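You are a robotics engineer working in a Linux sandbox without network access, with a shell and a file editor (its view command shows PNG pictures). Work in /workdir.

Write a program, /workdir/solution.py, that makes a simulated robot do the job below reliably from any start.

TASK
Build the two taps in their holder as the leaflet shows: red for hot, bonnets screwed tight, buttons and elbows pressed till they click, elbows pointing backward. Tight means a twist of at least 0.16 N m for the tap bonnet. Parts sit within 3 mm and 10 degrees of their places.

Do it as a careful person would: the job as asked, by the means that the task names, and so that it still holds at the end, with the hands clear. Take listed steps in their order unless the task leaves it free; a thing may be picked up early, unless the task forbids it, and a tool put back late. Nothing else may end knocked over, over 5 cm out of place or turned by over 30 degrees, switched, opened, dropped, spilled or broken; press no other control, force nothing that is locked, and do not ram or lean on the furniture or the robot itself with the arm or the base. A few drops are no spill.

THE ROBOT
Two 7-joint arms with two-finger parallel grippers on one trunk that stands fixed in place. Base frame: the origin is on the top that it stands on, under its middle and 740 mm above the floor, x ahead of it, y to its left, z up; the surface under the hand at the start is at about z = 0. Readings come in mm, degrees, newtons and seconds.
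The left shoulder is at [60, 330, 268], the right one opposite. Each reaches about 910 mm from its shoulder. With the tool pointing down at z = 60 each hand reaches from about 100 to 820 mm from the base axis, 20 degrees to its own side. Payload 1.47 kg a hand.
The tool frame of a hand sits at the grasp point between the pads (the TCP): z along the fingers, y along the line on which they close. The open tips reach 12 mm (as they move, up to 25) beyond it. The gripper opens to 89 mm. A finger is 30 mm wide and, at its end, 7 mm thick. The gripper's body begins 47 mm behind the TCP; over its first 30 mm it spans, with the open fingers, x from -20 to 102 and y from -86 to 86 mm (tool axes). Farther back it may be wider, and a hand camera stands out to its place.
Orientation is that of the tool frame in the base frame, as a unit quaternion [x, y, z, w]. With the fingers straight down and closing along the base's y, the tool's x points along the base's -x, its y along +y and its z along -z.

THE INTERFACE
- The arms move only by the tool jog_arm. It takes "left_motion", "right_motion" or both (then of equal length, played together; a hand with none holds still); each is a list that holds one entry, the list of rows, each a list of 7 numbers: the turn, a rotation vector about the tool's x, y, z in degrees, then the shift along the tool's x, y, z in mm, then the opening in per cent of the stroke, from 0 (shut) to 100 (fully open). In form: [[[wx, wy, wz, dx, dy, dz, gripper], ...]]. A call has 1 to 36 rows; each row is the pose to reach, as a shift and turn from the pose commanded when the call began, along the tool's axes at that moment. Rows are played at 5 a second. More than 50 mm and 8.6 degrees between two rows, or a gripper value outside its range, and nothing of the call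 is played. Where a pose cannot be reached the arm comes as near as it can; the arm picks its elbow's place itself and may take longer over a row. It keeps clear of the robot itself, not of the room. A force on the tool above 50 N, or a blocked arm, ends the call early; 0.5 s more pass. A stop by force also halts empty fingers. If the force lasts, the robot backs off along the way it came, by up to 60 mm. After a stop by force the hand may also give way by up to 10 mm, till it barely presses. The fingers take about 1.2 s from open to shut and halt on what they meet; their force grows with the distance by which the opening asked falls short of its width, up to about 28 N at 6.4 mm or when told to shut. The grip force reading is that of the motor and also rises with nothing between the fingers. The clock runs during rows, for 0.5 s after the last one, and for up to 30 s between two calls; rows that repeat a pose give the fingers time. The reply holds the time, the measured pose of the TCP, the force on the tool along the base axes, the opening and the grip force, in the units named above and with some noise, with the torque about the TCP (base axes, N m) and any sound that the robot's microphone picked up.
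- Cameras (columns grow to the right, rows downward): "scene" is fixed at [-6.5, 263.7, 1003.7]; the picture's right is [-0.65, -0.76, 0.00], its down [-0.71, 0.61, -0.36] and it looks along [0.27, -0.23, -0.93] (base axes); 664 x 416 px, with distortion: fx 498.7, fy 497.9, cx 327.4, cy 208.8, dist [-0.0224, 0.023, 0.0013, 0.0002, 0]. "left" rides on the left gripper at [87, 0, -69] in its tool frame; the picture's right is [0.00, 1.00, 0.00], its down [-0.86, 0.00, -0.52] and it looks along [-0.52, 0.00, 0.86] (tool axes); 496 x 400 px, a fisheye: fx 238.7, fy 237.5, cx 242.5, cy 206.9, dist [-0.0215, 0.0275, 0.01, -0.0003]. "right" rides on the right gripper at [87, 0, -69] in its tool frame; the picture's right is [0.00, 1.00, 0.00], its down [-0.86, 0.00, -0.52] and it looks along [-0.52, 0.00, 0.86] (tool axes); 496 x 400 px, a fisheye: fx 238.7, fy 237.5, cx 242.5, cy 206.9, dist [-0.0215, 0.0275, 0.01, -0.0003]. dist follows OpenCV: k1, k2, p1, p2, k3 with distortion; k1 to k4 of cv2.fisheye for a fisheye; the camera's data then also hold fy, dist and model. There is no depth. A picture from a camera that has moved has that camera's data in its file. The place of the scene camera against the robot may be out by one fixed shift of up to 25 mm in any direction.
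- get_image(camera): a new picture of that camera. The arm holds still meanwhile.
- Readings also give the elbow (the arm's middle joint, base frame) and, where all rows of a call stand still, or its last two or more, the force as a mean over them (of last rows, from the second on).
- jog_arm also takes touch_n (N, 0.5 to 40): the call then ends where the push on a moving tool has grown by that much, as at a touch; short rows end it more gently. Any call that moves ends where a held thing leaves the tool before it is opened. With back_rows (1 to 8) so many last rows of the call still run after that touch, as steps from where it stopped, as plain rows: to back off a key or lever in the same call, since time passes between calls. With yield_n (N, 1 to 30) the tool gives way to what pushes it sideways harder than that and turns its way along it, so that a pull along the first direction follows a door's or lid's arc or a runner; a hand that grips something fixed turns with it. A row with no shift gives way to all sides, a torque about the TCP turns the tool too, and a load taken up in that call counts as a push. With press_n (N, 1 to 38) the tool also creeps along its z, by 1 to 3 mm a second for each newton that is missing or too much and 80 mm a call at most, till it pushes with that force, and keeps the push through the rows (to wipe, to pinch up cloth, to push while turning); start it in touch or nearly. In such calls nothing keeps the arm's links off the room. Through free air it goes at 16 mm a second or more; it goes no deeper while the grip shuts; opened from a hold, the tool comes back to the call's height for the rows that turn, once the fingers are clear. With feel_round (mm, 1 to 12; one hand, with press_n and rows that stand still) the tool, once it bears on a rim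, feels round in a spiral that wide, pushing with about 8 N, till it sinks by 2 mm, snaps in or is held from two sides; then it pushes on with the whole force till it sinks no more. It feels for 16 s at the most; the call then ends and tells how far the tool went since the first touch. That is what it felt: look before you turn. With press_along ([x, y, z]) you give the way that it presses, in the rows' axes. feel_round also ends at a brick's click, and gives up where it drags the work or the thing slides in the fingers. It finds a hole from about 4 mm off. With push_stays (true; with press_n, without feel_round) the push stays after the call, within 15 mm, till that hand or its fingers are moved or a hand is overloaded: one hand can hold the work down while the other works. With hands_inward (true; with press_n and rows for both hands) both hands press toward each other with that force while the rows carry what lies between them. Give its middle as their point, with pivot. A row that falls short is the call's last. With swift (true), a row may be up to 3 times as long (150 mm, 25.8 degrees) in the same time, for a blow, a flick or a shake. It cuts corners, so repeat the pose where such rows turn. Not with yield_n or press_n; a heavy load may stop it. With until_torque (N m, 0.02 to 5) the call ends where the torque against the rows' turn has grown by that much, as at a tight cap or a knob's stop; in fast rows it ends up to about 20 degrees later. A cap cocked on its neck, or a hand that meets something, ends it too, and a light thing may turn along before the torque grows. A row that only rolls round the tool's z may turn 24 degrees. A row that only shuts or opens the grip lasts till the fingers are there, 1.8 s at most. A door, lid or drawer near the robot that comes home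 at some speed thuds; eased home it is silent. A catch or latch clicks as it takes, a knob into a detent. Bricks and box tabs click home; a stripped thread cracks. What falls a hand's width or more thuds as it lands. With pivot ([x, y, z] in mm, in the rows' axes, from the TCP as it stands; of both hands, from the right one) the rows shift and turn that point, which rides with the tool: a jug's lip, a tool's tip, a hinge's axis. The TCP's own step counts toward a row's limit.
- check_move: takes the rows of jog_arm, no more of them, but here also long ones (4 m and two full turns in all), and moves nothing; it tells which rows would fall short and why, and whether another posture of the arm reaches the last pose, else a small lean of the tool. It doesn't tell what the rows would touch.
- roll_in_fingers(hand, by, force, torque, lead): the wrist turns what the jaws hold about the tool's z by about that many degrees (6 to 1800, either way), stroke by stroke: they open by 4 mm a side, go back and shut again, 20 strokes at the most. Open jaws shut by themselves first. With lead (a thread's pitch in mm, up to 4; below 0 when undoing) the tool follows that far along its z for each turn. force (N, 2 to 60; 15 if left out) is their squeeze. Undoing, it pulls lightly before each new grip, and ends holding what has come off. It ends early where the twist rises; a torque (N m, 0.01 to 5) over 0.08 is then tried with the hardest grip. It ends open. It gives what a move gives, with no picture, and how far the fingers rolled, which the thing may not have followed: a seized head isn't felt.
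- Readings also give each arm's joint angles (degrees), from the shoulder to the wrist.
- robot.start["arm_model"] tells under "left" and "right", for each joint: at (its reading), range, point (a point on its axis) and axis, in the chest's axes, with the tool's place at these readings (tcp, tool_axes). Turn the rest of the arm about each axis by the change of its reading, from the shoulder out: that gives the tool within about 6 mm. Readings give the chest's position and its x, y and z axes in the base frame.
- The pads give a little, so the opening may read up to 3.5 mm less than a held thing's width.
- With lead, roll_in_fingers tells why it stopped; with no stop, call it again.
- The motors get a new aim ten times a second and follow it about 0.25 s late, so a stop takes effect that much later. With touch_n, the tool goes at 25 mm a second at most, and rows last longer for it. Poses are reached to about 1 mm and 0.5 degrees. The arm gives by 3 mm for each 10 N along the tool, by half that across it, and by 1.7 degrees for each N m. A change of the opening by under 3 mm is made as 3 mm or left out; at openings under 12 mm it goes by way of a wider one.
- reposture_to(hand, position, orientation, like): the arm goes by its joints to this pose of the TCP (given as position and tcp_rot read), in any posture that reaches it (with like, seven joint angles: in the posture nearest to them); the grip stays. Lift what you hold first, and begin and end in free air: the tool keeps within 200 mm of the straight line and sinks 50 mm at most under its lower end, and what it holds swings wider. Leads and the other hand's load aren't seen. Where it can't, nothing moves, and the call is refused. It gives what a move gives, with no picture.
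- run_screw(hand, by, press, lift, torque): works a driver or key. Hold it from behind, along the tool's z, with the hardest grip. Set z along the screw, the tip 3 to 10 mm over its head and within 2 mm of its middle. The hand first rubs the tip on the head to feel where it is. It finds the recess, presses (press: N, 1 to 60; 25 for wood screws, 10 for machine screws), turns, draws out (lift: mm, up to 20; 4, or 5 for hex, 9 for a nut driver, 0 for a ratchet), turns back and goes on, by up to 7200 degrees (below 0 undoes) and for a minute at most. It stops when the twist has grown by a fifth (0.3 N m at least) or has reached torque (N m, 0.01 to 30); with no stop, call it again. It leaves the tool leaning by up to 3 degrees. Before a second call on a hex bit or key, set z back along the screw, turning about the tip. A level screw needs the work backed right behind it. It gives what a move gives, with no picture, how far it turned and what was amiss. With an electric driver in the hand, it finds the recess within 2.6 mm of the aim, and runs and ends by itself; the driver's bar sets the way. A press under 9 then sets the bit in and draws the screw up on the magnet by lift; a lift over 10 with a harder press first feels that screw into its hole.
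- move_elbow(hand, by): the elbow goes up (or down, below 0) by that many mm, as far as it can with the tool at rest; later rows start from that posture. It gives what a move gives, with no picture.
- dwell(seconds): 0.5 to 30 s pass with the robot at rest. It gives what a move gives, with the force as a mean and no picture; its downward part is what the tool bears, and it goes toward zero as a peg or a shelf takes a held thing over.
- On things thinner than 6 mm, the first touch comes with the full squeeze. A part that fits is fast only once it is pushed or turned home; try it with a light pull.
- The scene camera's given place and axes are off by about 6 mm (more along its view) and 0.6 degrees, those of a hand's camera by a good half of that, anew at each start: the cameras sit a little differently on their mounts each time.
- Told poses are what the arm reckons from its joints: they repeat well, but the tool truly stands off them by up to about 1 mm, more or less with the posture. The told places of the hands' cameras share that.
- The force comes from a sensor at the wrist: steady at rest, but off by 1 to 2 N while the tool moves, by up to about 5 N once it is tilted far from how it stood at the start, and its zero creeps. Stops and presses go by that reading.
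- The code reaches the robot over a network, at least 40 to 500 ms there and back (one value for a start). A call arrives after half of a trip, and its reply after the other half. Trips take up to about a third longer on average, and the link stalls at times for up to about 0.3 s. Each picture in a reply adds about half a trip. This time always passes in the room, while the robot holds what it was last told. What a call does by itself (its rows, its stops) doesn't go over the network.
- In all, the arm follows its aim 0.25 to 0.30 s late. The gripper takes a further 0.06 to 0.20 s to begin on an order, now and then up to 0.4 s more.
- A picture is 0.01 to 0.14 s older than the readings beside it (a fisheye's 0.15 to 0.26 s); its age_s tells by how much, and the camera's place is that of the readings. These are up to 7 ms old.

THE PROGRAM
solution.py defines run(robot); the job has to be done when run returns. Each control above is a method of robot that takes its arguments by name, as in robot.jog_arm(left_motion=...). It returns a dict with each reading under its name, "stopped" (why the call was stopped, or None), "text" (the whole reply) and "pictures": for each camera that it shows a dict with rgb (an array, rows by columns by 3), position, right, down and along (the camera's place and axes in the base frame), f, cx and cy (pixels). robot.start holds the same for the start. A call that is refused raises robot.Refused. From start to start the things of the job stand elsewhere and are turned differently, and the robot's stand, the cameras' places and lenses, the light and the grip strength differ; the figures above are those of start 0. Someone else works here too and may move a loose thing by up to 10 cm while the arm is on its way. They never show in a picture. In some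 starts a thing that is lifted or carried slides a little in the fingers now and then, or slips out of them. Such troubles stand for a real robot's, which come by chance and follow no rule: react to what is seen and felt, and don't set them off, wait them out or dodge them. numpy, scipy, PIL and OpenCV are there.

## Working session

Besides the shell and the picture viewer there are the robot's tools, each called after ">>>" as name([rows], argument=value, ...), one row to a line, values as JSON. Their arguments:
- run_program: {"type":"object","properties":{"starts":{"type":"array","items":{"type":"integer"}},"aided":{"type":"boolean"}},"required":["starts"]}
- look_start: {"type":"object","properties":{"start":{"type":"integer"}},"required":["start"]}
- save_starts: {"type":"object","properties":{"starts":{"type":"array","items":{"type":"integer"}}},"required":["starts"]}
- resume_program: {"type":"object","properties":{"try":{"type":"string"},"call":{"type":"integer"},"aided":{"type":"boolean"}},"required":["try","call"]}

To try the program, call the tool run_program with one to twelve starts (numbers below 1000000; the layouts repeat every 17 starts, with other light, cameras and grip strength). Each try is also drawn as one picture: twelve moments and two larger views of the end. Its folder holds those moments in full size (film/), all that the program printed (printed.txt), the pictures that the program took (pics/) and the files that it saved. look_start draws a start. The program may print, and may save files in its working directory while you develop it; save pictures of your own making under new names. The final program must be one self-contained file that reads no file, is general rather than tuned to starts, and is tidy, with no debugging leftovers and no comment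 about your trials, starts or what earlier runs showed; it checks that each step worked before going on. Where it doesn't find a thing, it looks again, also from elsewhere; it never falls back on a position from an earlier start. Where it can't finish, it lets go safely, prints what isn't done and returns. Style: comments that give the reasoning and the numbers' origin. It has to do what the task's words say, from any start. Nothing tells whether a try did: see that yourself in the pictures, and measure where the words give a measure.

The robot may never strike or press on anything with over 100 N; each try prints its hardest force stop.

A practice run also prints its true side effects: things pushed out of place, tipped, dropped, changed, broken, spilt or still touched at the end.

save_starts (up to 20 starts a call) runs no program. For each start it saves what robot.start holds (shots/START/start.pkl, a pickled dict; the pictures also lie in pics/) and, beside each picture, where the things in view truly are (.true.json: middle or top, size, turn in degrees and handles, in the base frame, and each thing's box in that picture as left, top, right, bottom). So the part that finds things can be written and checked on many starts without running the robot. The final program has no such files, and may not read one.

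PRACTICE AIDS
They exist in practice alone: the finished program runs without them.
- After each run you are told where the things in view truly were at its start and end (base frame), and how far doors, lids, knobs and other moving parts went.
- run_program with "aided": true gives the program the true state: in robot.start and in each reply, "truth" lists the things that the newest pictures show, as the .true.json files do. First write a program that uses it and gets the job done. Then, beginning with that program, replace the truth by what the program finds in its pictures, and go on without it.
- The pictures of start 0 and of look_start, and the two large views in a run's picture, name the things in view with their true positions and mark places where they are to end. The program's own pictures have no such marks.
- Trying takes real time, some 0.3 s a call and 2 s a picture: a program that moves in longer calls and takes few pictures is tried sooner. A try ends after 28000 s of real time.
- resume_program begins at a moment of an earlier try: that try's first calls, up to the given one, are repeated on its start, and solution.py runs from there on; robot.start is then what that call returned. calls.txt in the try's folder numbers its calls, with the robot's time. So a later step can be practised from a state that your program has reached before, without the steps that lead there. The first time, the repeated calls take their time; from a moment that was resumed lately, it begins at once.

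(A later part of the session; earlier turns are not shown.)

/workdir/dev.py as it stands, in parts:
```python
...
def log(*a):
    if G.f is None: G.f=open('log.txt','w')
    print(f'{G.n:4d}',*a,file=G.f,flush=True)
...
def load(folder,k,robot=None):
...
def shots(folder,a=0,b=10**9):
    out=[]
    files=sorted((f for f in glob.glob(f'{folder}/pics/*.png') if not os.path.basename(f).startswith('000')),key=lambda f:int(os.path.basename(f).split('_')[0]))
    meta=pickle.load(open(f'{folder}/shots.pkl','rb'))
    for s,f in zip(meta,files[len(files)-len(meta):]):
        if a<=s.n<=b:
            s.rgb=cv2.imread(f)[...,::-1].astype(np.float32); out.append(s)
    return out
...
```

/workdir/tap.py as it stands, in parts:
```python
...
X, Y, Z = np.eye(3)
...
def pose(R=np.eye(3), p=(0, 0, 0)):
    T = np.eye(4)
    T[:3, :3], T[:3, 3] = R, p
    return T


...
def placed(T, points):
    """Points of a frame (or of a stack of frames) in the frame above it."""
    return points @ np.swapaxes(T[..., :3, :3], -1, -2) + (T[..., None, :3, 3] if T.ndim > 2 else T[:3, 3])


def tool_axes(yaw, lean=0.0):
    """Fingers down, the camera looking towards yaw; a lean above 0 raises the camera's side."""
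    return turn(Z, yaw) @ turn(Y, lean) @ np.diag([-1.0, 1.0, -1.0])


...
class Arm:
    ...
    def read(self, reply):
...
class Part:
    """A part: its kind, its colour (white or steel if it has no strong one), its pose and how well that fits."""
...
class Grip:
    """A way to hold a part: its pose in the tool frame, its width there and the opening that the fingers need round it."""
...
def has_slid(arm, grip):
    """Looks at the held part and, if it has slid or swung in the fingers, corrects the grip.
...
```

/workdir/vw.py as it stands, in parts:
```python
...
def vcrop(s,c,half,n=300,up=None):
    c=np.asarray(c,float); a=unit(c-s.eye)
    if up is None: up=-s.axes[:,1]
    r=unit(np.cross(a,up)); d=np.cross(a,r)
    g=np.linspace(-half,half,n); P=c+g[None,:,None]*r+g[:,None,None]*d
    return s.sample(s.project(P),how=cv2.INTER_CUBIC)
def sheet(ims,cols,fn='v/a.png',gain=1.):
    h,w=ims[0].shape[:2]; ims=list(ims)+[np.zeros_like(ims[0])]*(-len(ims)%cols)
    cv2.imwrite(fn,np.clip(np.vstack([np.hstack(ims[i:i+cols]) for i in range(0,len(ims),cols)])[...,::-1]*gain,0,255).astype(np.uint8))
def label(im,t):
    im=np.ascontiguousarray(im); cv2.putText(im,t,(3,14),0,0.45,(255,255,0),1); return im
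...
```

View /workdir/v/a.png

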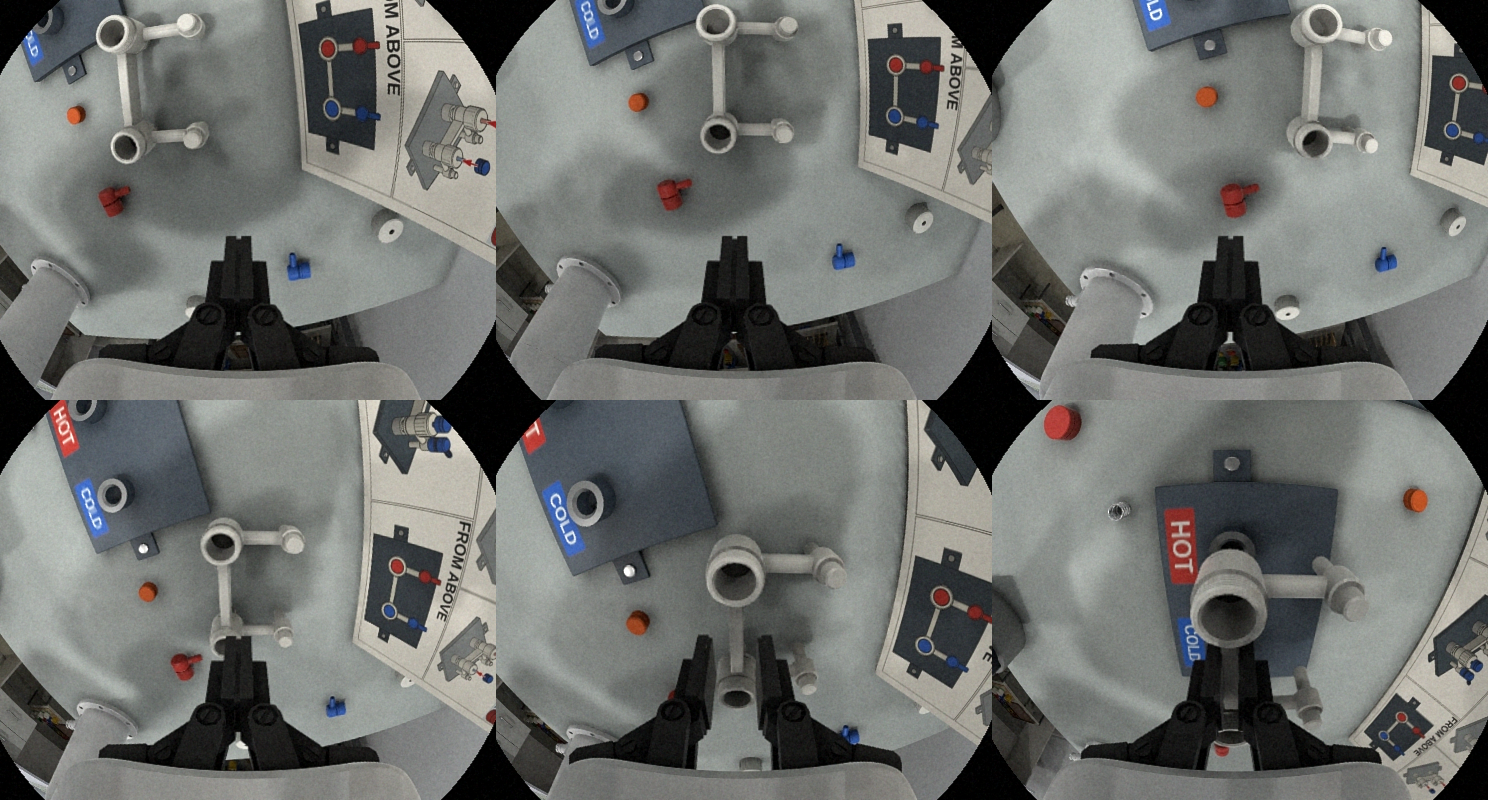

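```bash
cd /workdir && python3 - <<'E'
import dev,time,vw,old
from tap import *
f='runs/027_start126'
n,job=dev.load(f,0); S=dev.shots(f,n+1); s=S[-1]
class A: pose=s.tool; look=lambda: s
p=Part('block','white',np.eye(4))
for yaw in (90,-90):
    R=tool_axes(yaw); g=Grip(p,pose(R.T,np.array([0,0,19.7])-34*Z@R),8,14,0)
    t=time.time(); print(has_slid(A,g),time.time()-t)
E
```

```text
(False, array([ 0.1, -0.3, -0.4]), 0.37593984962406013) 0.24672365188598633
(np.False_, array([ 0. , -0.2, -0.3]), 0.49469964664310956) 0.20170879364013672
```

>>> run_program(starts=[126,128,132,135], aided=true)

```text
start 126: the program ran to its end; ended at 768 s after 486 calls; force stops 0; side effects: none; picture: runs/028_start126/film.png
truly, at the start (base frame, mm): tap block middle [386.0, -120.0, 28.0], turned -104.0 degrees; valve seal middle [438.0, 118.0, 6.0], turned -48.0 degrees; red plunger middle [506.0, 374.0, 23.0], turned 96.0 degrees; spring middle [193.0, 235.0, 7.0], turned -64.0 degrees; brass washer middle [375.0, 285.0, 16.0], turned -90.0 degrees; valve seal middle [284.0, -109.0, 6.0], turned -34.0 degrees; blue plunger middle [345.0, 415.0, 23.0], turned -144.0 degrees; spring middle [220.0, 102.0, 7.0], turned -17.0 degrees; brass washer middle [375.0, 225.0, 16.0], turned -90.0 degrees; tap bonnet middle [577.0, -318.0, 12.0], turned 111.0 degrees; red push button middle [179.0, 174.0, 7.0], turned 165.0 degrees; red hose elbow middle [289.0, -210.0, 8.0], turned -2.0 degrees; tap bonnet middle [312.0, -403.0, 12.0], turned 176.0 degrees; blue push button middle [249.0, 358.0, 13.0], turned -166.0 degrees; blue hose elbow middle [462.0, -352.0, 8.0], turned 86.0 degrees; tap leaflet middle [601.0, -30.0, 133.0], turned -96.0 degrees
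truly, at the end (base frame, mm): tap block middle [320.0, 31.0, 38.0], turned -90.0 degrees; valve seal middle [452.0, 34.0, 6.0], turned 32.0 degrees; red plunger middle [506.0, 374.0, 23.0], turned 96.0 degrees; spring middle [193.0, 235.0, 7.0], turned -64.0 degrees; brass washer middle [375.0, 285.0, 16.0], turned -90.0 degrees; valve seal middle [279.0, -125.0, 6.0], turned -35.0 degrees; blue plunger middle [345.0, 415.0, 23.0], turned -144.0 degrees; spring middle [220.0, 102.0, 7.0], turned -17.0 degrees; brass washer middle [375.0, 225.0, 16.0], turned -90.0 degrees; tap bonnet middle [577.0, -318.0, 12.0], turned 111.0 degrees; red push button middle [179.0, 174.0, 7.0], turned 165.0 degrees; red hose elbow middle [289.0, -210.0, 8.0], turned -2.0 degrees; tap bonnet middle [312.0, -403.0, 12.0], turned 176.0 degrees; blue push button middle [249.0, 358.0, 13.0], turned -166.0 degrees; blue hose elbow middle [462.0, -352.0, 8.0], turned 86.0 degrees; filter housing middle [268.0, 492.0, 58.0], turned -90.0 degrees
The red tap's seal: the seal is no longer where it was seen.
The red tap's seal: the seal does not fit in as it is held.
The red tap's seal: the seal does not fit in as it is held.
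The red tap's seal: the seal does not fit in as it is held.
The red tap's seal: the seal does not fit in as it is held.
The red tap's seal: the seal does not fit in as it is held.
Stopped: the red tap's seal could not be fitted. Not done: seal (red), seal (blue), plunger (red), plunger (blue), spring (red), spring (blue), washer (red), washer (blue), bonnet (red), bonnet (blue), button (red), button (blue), elbow (red), elbow (blue)

start 128: the program ran to its end; ended at 1410 s after 656 calls; force stops 0; side effects: none; picture: runs/028_start128/film.png
truly, at the start (base frame, mm): tap block middle [193.0, -71.0, 28.0], turned -7.0 degrees; valve seal middle [421.0, 101.0, 6.0], turned 75.0 degrees; red plunger middle [210.0, 273.0, 23.0], turned 88.0 degrees; spring middle [73.0, 189.0, 7.0], turned 158.0 degrees; brass washer middle [375.0, 385.0, 16.0], turned -90.0 degrees; valve seal middle [399.0, 471.0, 12.0], turned -118.0 degrees; blue plunger middle [239.0, 192.0, 23.0], turned 96.0 degrees; spring middle [435.0, 145.0, 7.0], turned -98.0 degrees; brass washer middle [375.0, 325.0, 16.0], turned -90.0 degrees; tap bonnet middle [362.0, -99.0, 12.0], turned -15.0 degrees; red push button middle [442.0, 220.0, 7.0], turned -177.0 degrees; red hose elbow middle [385.0, -10.0, 8.0], turned -75.0 degrees; tap bonnet middle [213.0, -203.0, 12.0], turned 74.0 degrees; blue push button middle [487.0, 467.0, 7.0], turned 124.0 degrees; blue hose elbow middle [225.0, 87.0, 8.0], turned 31.0 degrees; tap leaflet middle [595.0, 98.0, 133.0], turned -88.0 degrees
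truly, at the end (base frame, mm): tap block middle [321.0, 130.0, 38.0], turned -90.0 degrees; valve seal middle [298.0, 88.0, 66.0], turned 142.0 degrees; red plunger middle [210.0, 273.0, 23.0], turned 88.0 degrees; spring middle [73.0, 189.0, 7.0], turned 158.0 degrees; brass washer middle [375.0, 385.0, 16.0], turned -90.0 degrees; valve seal middle [298.0, 171.0, 44.0], turned -176.0 degrees; blue plunger middle [239.0, 192.0, 23.0], turned 96.0 degrees; spring middle [435.0, 145.0, 7.0], turned -98.0 degrees; brass washer middle [375.0, 325.0, 16.0], turned -90.0 degrees; tap bonnet middle [362.0, -99.0, 12.0], turned -15.0 degrees; red push button middle [442.0, 220.0, 7.0], turned -177.0 degrees; red hose elbow middle [385.0, -10.0, 8.0], turned -75.0 degrees; tap bonnet middle [213.0, -203.0, 12.0], turned 74.0 degrees; blue push button middle [487.0, 467.0, 7.0], turned 124.0 degrees; blue hose elbow middle [225.0, 87.0, 8.0], turned 31.0 degrees; filter housing middle [268.0, 592.0, 58.0], turned -90.0 degrees
The red tap's seal: the seal does not fit in as it is held.
The red tap's seal: the seal does not fit in as it is held.
The red tap's seal: the seal does not fit in as it is held.
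The blue tap's seal: the seal does not fit in as it is held.
The red tap's plunger: the left arm cannot take a posture: it found no way there; nothing moved.
The red tap's plunger: the left arm cannot take a posture: it found no way there; nothing moved.
The red tap's plunger: the left arm cannot take a posture: it found no way there; nothing moved.
The red tap's plunger: the left arm cannot take a posture: it found no way there; nothing moved.
The red tap's plunger: the left arm cannot take a posture: it found no way there; nothing moved.
The red tap's plunger: the left arm cannot take a posture: it found no way there; nothing moved.
Stopped: the red tap's plunger could not be fitted. Not done: plunger (red), plunger (blue), spring (red), spring (blue), washer (red), washer (blue), bonnet (red), bonnet (blue), button (red), button (blue), elbow (red), elbow (blue)

start 132: the program ran to its end; ended at 1413 s after 672 calls; force stops 0; side effects: none; picture: runs/028_start132/film.png
truly, at the start (base frame, mm): tap block middle [118.0, -194.0, 28.0], turned 20.0 degrees; valve seal middle [172.0, -27.0, 6.0], turned 17.0 degrees; red plunger middle [94.0, 225.0, 23.0], turned -4.0 degrees; spring middle [303.0, 134.0, 13.0], turned -153.0 degrees; brass washer middle [375.0, 185.0, 16.0], turned -90.0 degrees; valve seal middle [497.0, 159.0, 6.0], turned 80.0 degrees; blue plunger middle [423.0, -59.0, 23.0], turned 129.0 degrees; spring middle [149.0, 25.0, 7.0], turned -122.0 degrees; brass washer middle [375.0, 125.0, 16.0], turned -90.0 degrees; tap bonnet middle [413.0, -181.0, 12.0], turned 78.0 degrees; red push button middle [199.0, 205.0, 7.0], turned 101.0 degrees; red hose elbow middle [531.0, -435.0, 8.0], turned 93.0 degrees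; tap bonnet middle [218.0, -434.0, 12.0], turned 43.0 degrees; blue push button middle [365.0, 63.0, 7.0], turned 119.0 degrees; blue hose elbow middle [448.0, -301.0, 8.0], turned 179.0 degrees; tap leaflet middle [621.0, -80.0, 133.0], turned -89.0 degrees
truly, at the end (base frame, mm): tap block middle [320.0, -70.0, 38.0], turned -90.0 degrees; valve seal middle [298.0, -112.0, 44.0], turned -20.0 degrees; red plunger middle [94.0, 225.0, 23.0], turned -4.0 degrees; spring middle [303.0, 134.0, 13.0], turned -153.0 degrees; brass washer middle [375.0, 185.0, 16.0], turned -90.0 degrees; valve seal middle [297.0, -29.0, 44.0], turned 83.0 degrees; blue plunger middle [423.0, -59.0, 23.0], turned 129.0 degrees; spring middle [149.0, 25.0, 7.0], turned -122.0 degrees; brass washer middle [375.0, 125.0, 16.0], turned -90.0 degrees; tap bonnet middle [413.0, -181.0, 12.0], turned 78.0 degrees; red push button middle [199.0, 205.0, 7.0], turned 101.0 degrees; red hose elbow middle [531.0, -435.0, 8.0], turned 93.0 degrees; tap bonnet middle [218.0, -434.0, 12.0], turned 43.0 degrees; blue push button middle [365.0, 63.0, 7.0], turned 119.0 degrees; blue hose elbow middle [448.0, -301.0, 8.0], turned 179.0 degrees; white cartridge middle [258.0, 482.0, 35.0], turned -90.0 degrees
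The blue tap's seal: the seal does not fit in as it is held.
The blue tap's seal: the seal does not fit in as it is held.
The blue tap's seal: the seal does not fit in as it is held.
The red tap's plunger: fell short.
The red tap's plunger: fell short.
The red tap's plunger: fell short.
The red tap's plunger: fell short.
The red tap's plunger: fell short.
The red tap's plunger: fell short.
Stopped: the red tap's plunger could not be fitted. Not done: plunger (red), plunger (blue), spring (red), spring (blue), washer (red), washer (blue), bonnet (red), bonnet (blue), button (red), button (blue), elbow (red), elbow (blue)

start 135: the program ran to its end; ended at 732 s after 486 calls; force stops 0; side effects: none; picture: runs/028_start135/film.png
truly, at the start (base frame, mm): tap block middle [284.0, -207.0, 28.0], turned -1.0 degrees; valve seal middle [225.0, 333.0, 6.0], turned 171.0 degrees; red plunger middle [160.0, 28.0, 23.0], turned 118.0 degrees; spring middle [443.0, 331.0, 7.0], turned 0.0 degrees; brass washer middle [375.0, 185.0, 16.0], turned -90.0 degrees; valve seal middle [175.0, -73.0, 6.0], turned -90.0 degrees; blue plunger middle [184.0, -32.0, 23.0], turned -109.0 degrees; spring middle [153.0, 228.0, 7.0], turned -130.0 degrees; brass washer middle [375.0, 125.0, 16.0], turned -90.0 degrees; tap bonnet middle [447.0, -226.0, 12.0], turned -137.0 degrees; red push button middle [462.0, 70.0, 7.0], turned -148.0 degrees; red hose elbow middle [230.0, -299.0, 8.0], turned 25.0 degrees; tap bonnet middle [423.0, -118.0, 12.0], turned 66.0 degrees; blue push button middle [514.0, 327.0, 7.0], turned -45.0 degrees; blue hose elbow middle [386.0, -314.0, 8.0], turned 179.0 degrees; parts board middle [348.0, 185.0, 7.0], turned -90.0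 degrees
truly, at the end (base frame, mm): tap block middle [321.0, -70.0, 38.0], turned -90.0 degrees; valve seal middle [226.0, 332.0, 6.0], turned 173.0 degrees; red plunger middle [160.0, 28.0, 23.0], turned 118.0 degrees; spring middle [443.0, 331.0, 7.0], turned 0.0 degrees; brass washer middle [375.0, 185.0, 16.0], turned -90.0 degrees; valve seal middle [298.0, -27.0, 44.0], turned -76.0 degrees; blue plunger middle [184.0, -32.0, 23.0], turned -109.0 degrees; spring middle [153.0, 228.0, 7.0], turned -130.0 degrees; brass washer middle [375.0, 125.0, 16.0], turned -90.0 degrees; tap bonnet middle [447.0, -226.0, 12.0], turned -137.0 degrees; red push button middle [462.0, 70.0, 7.0], turned -148.0 degrees; red hose elbow middle [230.0, -299.0, 8.0], turned 25.0 degrees; tap bonnet middle [423.0, -118.0, 12.0], turned 66.0 degrees; blue push button middle [514.0, 327.0, 7.0], turned -45.0 degrees; blue hose elbow middle [386.0, -314.0, 8.0], turned 179.0 degrees; white cartridge middle [258.0, 482.0, 35.0], turned -90.0 degrees
The red tap's seal: the seal does not fit in as it is held.
The red tap's seal: the seal does not fit in as it is held.
The blue tap's seal: the seal does not fit in as it is held.
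The blue tap's seal: the right arm cannot take a posture: it found no way there; nothing moved.
The blue tap's seal: the right arm cannot take a posture: it found no way there; nothing moved.
The blue tap's seal: the right arm cannot take a posture: it found no way there; nothing moved.
The blue tap's seal: the right arm cannot take a posture: it found no way there; nothing moved.
The blue tap's seal: the right arm cannot take a posture: it found no way there; nothing moved.
Stopped: the blue tap's seal could not be fitted. Not done: seal (blue), plunger (red), plunger (blue), spring (red), spring (blue), washer (red), washer (blue), bonnet (red), bonnet (blue), button (red), button (blue), elbow (red), elbow (blue)
```

```bash
cd /workdir; cut -c1-200 runs/028_start128/log.txt | awk 'NR<=24 || (NR>30 && !/repost/)' | head -80; grep repost runs/028_start128/log.txt | tail -5
```

```text
   0    repost left z 330 w 88.8 [  62.  -28.  -24.  123.  -11.   83. -138.] [-107.   -7.   24.    8.   11.    0.   49.]
   1    repost right z 330 w 88.8 [  82.  -27.  -51.  126.  -22.   74. -139.] [-127.   -8.   51.    6.   22.   10.   49.]
   3    repost left z 210 w 0.0 [   9.  -19.   40.  134.   14.   61. -101.] [ 43.   5. -40.   0. -14.  -2.  11.]
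  16    repost left z 210 w 0.0 [ 23. -15. -22. 135.  -7.  60. -84.] [-23.   1.  22.   0.   7.  -0.  -6.]
  20    repost left z 210 w 0.0 [-29. -44.  24. 154.  18.  69.  73.] [ 28.   4. -24.   1. -18.  -3.  17.]
  30    repost left z 210 w 0.0 [ 31. -43.  20. 154.  14.  68.  77.] [ 22.   2. -20.   1. -14.  -2.  13.]
  37    repost left z 330 w 0.0 [ 32. -61. -43. 128. -37. 102. -46.] [-77.  26.  43.   4.  37. -19. -44.]
  39    repost right z 210 w 0.0 [   8.  -19.   41.  134.   14.   61. -101.] [ 44.   5. -41.   0. -14.  -2.  11.]
  52    repost right z 210 w 0.0 [ 23. -15. -22. 135.  -6.  60. -85.] [-23.   1.  22.   0.   6.  -0.  -5.]
  56    repost right z 210 w 0.0 [-29. -45.  24. 154.  18.  69.  73.] [ 28.   4. -24.   0. -18.  -3.  17.]
  66    repost right z 210 w 0.0 [ 31. -43.  19. 154.  14.  68.  76.] [ 22.   3. -19.   0. -14.  -2.  14.]
  87    repost right z 131 w 0.0 [ 82.  27. -21.  97.   9.  78.  -6.] [-18.  -2.  21.   0.  -9.  -0.   6.]
 102 cal right 9 1.0 [-1.2  2.1 -4.  -0.2  0.1  0.1 -0.3] [298.4 130.1  -0.3]
 103    repost right z 210 w 0.0 [ 34. -20. -44. 134. -16.  61. -77.] [-47.   6.  44.   0.  16.  -2. -13.]
 107    repost right z 210 w 0.0 [-46. -44.  23. 154.  17.  69.  74.] [ 27.   4. -23.   0. -17.  -3.  16.]
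 111    repost right z 330 w 0.0 [  9. -47. -35. 130. -25.  91. -62.] [-54.  12.  35.   2.  25.  -8. -28.]
 113    repost left z 165 w 0.0 [  14.  -19.   22.  146.    9.   52. -158.] [ 22.   1. -22.   0.  -9.  -1.   7.]
 127    repost left z 131 w 0.0 [  8. -15.  34. 145.   8.  68.  -7.] [ 34.   3. -34.   0.  -8.  -0.   7.]
 137    repost left z 95 w 0.0 [ 11.   1.  41. 139. -10.  59. 161.] [ 41.  -0. -41.  -0.   1.   0.  -0.]
 141    repost left z 119 w 0.0 [ 14. -15.  35. 150.  12.  44. 141.] [ 34.   3. -35.   0. -12.  -1.   9.]
 144 cal left 9 1.0 [ 1.3 -0.9 -1.7 -0.3  0.4 -0.3 -0.5] [298.8 130.3   0.6]
 145    repost left z 210 w 0.0 [ 48. -26. -56. 134. -24.  64. -70.] [-61.  12.  56.   1.  24.  -4. -20.]
 155    repost left z 210 w 0.0 [-31. -15. -19. 135.  -6.  60. -85.] [-21.   1.  19.  -0.   6.  -0.  -5.]
 163    repost left z 210 w 0.0 [-94. -43.  18. 154.  13.  68.  78.] [ 21.   2. -18.   0. -13.  -2.  12.]
 195  inspect left block [191.9 -80.2  34.5] score 0.71 moved [1.  0.3 0.3] true-est [-1.  -0.5 -0.3] tilt 0/0
 202  picked left lean 0 w 5.0 width 8.0 grip at [-0.2  0.  19. ]
 207  in hand False [-0.9 -0.5 -0.1] 0.52 w 8.0 lean 0 true-est [-0.3 -0.1 -0.3] tilt 0/0
 209  let go at [-0.  -0.2 10.3] F [ 0.1 -0.7 -0.3] w 8.0
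 221  look block block [ 0.3 -0.4  9.7] [-0.4 -0.5 -0.1] part [ 0.3 -0.4  9.7] rot [-0.4 -0.5 -0.1] score 0.71 true-est [-0.4 -0.  -0.4] tilt 0/1 stem 
 221 ==== 1 seal red t412 cpu22
 237  inspect left seal [400.3 471.2  12. ] score 0.80 moved [-0.8  1.2 -0.3] true-est [-0.6 -1.4  0.3] tilt 0/0
 244  picked left lean 0 w 4.0 width 16.8 grip at [-0.   0.  22.7]
 248  in hand True [  0.5   0.8 -32.7] 0.62 w 16.8 lean 0 true-est [ 1.  -0.4 -1.7] tilt 0/33
 248 TROUBLE in insert the seal does not fit in as it is held
 251    * jog_arm stopped in row 8 (left hand): the force on the tool changed by as much  [0.3, -2.1, 1.3]
 252  let go at [102.  341.9  10.6] F [ 0.4 -2.   0.7] w 16.8
 255  put down [399.6 472.4   5.7]
 268  look seal block [ 0.5  0.3 10.1] [-0.3 -0.4 -0. ] part [ 0.  41.9 38. ] rot [ 0.   0.  -0.1] score 0.00 true-est [122.3 -71.2 -38.6] tilt 0/0 stem 
 283  inspect left seal [399.6 472.4  11.7] score 0.82 moved [-3.7  1.4 -0.3] true-est [-0.9 -0.8  0.6] tilt 0/0
 290  picked left lean 0 w 4.0 width 16.8 grip at [-0.1  0.  23.2]
 294  in hand True [  0.6   0.5 -32.6] 0.55 w 16.8 lean 0 true-est [ 0.5 -0.6 -1. ] tilt 0/33
 294 TROUBLE in insert the seal does not fit in as it is held
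 297    * jog_arm stopped in row 8 (left hand): the force on the tool changed by as much  [0.1, -2.0, 1.5]
 298  let go at [ 98.4 342.4  10.2] F [ 0.2 -2.2  0.9] w 16.8
 301  put down [395.9 473.8   5.4]
 313  look seal block [ 0.6  0.1 10.1] [-0.5 -0.2 -0.1] part [ 0.2 42.5 38. ] rot [ 0.  0. -0.] score 0.00 true-est [122.1 -71.7 -38.6] tilt 0/0 stem 
 328  inspect left seal [395.9 473.8  11.4] score 0.81 moved [-3.6  1.7 -0. ] true-est [-1.3 -0.5  0.6] tilt 0/0
 336  picked left lean 0 w 4.0 width 17.2 grip at [ 0.3  0.  22.7]
 339  in hand True [-0.7 -0.1 22.5] 0.43 w 17.2 lean 0 true-est [1.4 0.2 0.1] tilt 2/22
 339 TROUBLE in insert the seal does not fit in as it is held
 342    * jog_arm stopped in row 8 (left hand): the force on the tool changed by as much  [-0.5, -0.7, 1.7]
 343  let go at [ 94.7 345.1   9. ] F [-0.4 -0.6  0.5] w 17.2
 346  put down [392.3 475.5   5.4]
 357  look seal block [ 1.1  0.  10.1] [-0.3 -0.4  0. ] part [ 0.4 42.5 38. ] rot [ 0.   0.  -0.1] score 0.00 true-est [121.8 -71.7 -38.6] tilt 0/0 stem 
 374  inspect left seal [392.3 475.5  11.4] score 0.77 moved [2.7 2.6 0.3] true-est [-1.  -1.1  0.3] tilt 0/0
 381  picked left lean 0 w 4.0 width 16.8 grip at [ 0.3  0.  23. ]
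 384  in hand False [-1.1 -0.1 22.7] 0.36 w 16.8 lean 0 true-est [ 1.3  0.4 -0.4] tilt 1/0
 386  let go at [ 0.8 42.2 62.1] F [ 0.  -0.8  1.1] w 16.8
 400  look seal block [0.7 0.2 9.8] [-0.4 -0.4 -0. ] part [ 0.7 42.3 38. ] rot [0. 0. 0.] score 1.00 true-est [-1.4 -1.5 -0.6] tilt 0/0 stem 
 400 ==== 2 seal blue t787 cpu29
 416  inspect left seal [422.4 100.    6. ] score 0.68 moved [-0.4  1.7 -0.4] true-est [-1.  -0.7  0.4] tilt 0/0
 423  picked left lean 0 w 4.0 width 16.8 grip at [ 0.2  0.  22.6]
 426  in hand True [-1.2 -0.1 21.8] 0.45 w 16.8 lean 0 true-est [ 0.9 -0.4  0.5] tilt 1/22
 426 TROUBLE in insert the seal does not fit in as it is held
 429    * jog_arm stopped in row 3 (left hand): the force on the tool changed by as much  [0.2, 0.3, 3.4]
 430  let go at [122.3 -29.1  13.2] F [-0.3  1.1  2.1] w 16.8
 433  put down [422.  101.7  -0.4]
 442  look seal block [ 0.3 -0.2  9.8] [-0.5 -0.4  0. ] part [  0.3 -41.5  38. ] rot [ 0.  0. -0.] score 0.00 true-est [-1.2 82.3 -0.6] tilt 0/0 stem 
 457  inspect left seal [422.  101.7   5.6] score 0.66 moved [17.2 -0.6  2.8] true-est [-0.2 -1.1  0.6] tilt 90/90
 464  picked left lean 0 w 5.0 width 16.8 grip at [ 0.1  0.  24.5]
 467  let go at [-120.4 -205.     9.1] F [ 0.2 -0.9  0.3] w 16.8
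 470  put down [179.7 -75.8   9. ]
 486  inspect left seal [180.  -69.8   9. ] score 0.64 moved [-0.2  1.4 -0.6] true-est [-0.8 -0.5  0.6] tilt 90/90
 493  picked left lean -10 w 1.8 width 16.4 grip at [-12.6   0.   25. ]
 497  in hand True [ 1.7  0.  14.7] 0.5 w 16.4 lean 80 true-est [ 0.3 -0.2 -1.3] tilt 0/15
 500  in hand True [-0.7 -0.2  9.7] 0.67 w 16.4 lean 65 true-est [ 0.3  0.2 -0.9] tilt 15/10
 503  in hand False [-0.9  0.2 -1. ] 0.62 w 16.4 lean 55 true-est [-0.1  0.1 -0.7] tilt 24/0
 505  let go at [ -0.  -41.9  61.7] F [-0.2 -0.8  1.2] w 16.4
 517  look seal block [ 0.  -0.4 10. ] [-0.5 -0.3  0.2] part [ -0.  -41.8  38. ] rot [0. 0. 0.] score 1.00 true-est [-0.9 -0.5 21.4] tilt 29/0 stem 
 517 ==== 3 plunger red t1088 cpu119
 641 REFUSED reposture_to it found no way there; nothing moved
 641 TROUBLE in reposture the left arm cannot take a posture: it found no way there; nothing moved
 642    repost left z 360 w 0.0 [ 26. -53.  -4. 136.  -4.  97. 158.] [  2.  35.   4. -22.   3. -13.   5.]
 651    repost left z 130 w 0.0 [  67.  -16.  -32.  149.  -12.   46. -140.] [-32.   2.  32.   0.  12.  -1.  -9.]
 655    repost left z 330 w 0.0 [-21. -37. -17. 131. -10.  85. -79.] [-24.   2.  17.   0.  10.  -1. -11.]
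```

```bash
cd /workdir && cat > t7.py <<'E'
import dev,vw,sys,re
from tap import *
def inhand(folders,kind=None):
    out=[]
    for f in folders:
        L=open(f+'/log.txt').read().split('\n'); step=None; S={s.n:s for s in dev.shots(f)}
        for l in L:
            if '====' in l: step=l.split()[3:5]
            if ' picked ' in l: picked=l
            if ' in hand ' in l and (kind is None or step[0]==kind): out.append((S[int(l.split()[0])],step,picked,l))
    return out
if __name__=='__main__':
    I=inhand(sys.argv[2:],sys.argv[1])
    vw.sheet([vw.label(vw.vcrop(s,placed(s.tool,np.array([0,0,22.])),22,200)*1.5,' '.join(l.split('[')[1].split(']')[0].split())) for s,st,p,l in I[:21]],7)
E
python3 t7.py seal runs/028_start128 runs/028_start132 runs/028_start135 runs/028_start126
```

```text
(no output)
```

View /workdir/v/a.png

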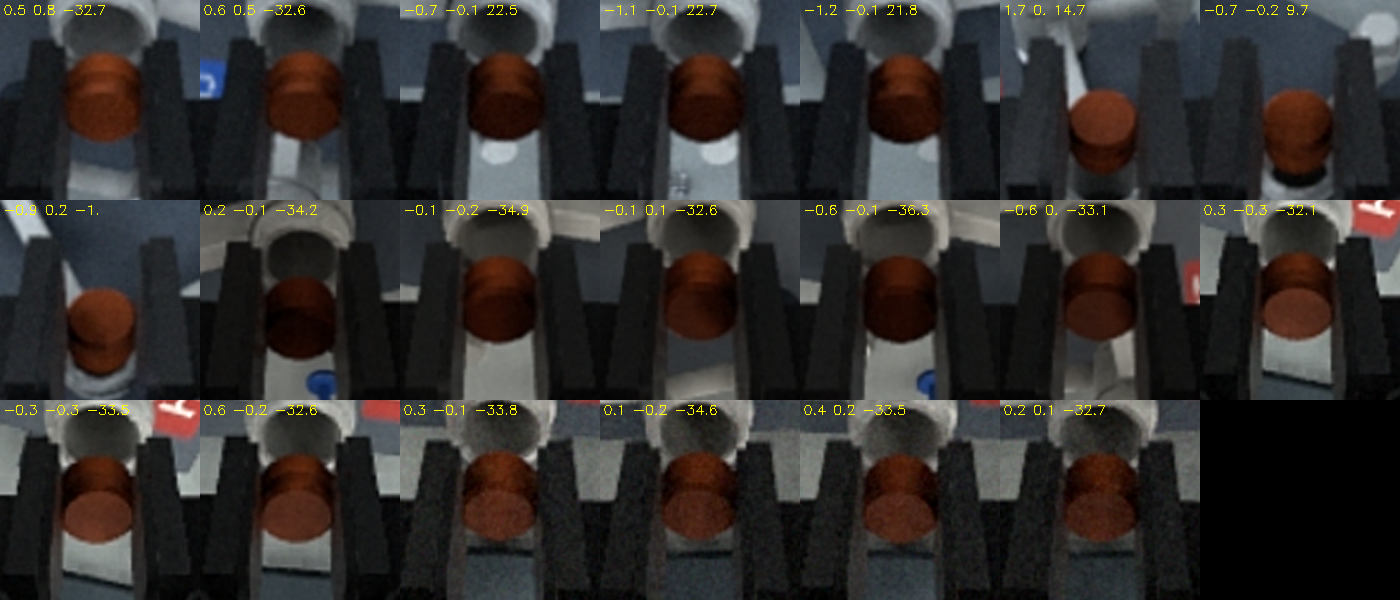

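```bash
cd /workdir && ls && wc -l src/*.py
```

```text
__pycache__
ba.py
body.py
build.sh
cam0.py
dev.py
ex.py
fit0.py
geo.py
kin0.py
lib0.py
mount2.pkl
old.py
ortho.py
pics
runs
shots
sol_dev.py
solution.py
src
src_bak1
start0
survey_dev.py
t1.py
t2.py
t3.py
t4.py
t5.py
t6.py
t7.py
tab.py
tap.py
v
vw.py
    60 src/10_base.py
   196 src/20_camera.py
    93 src/25_hand.py
   279 src/30_arm.py
   107 src/40_parts.py
    69 src/50_holder.py
    86 src/55_clutter.py
   318 src/60_finding.py
   240 src/65_grasp.py
   139 src/70_survey.py
   155 src/75_handling.py
   215 src/80_job.py
  1957 total
```

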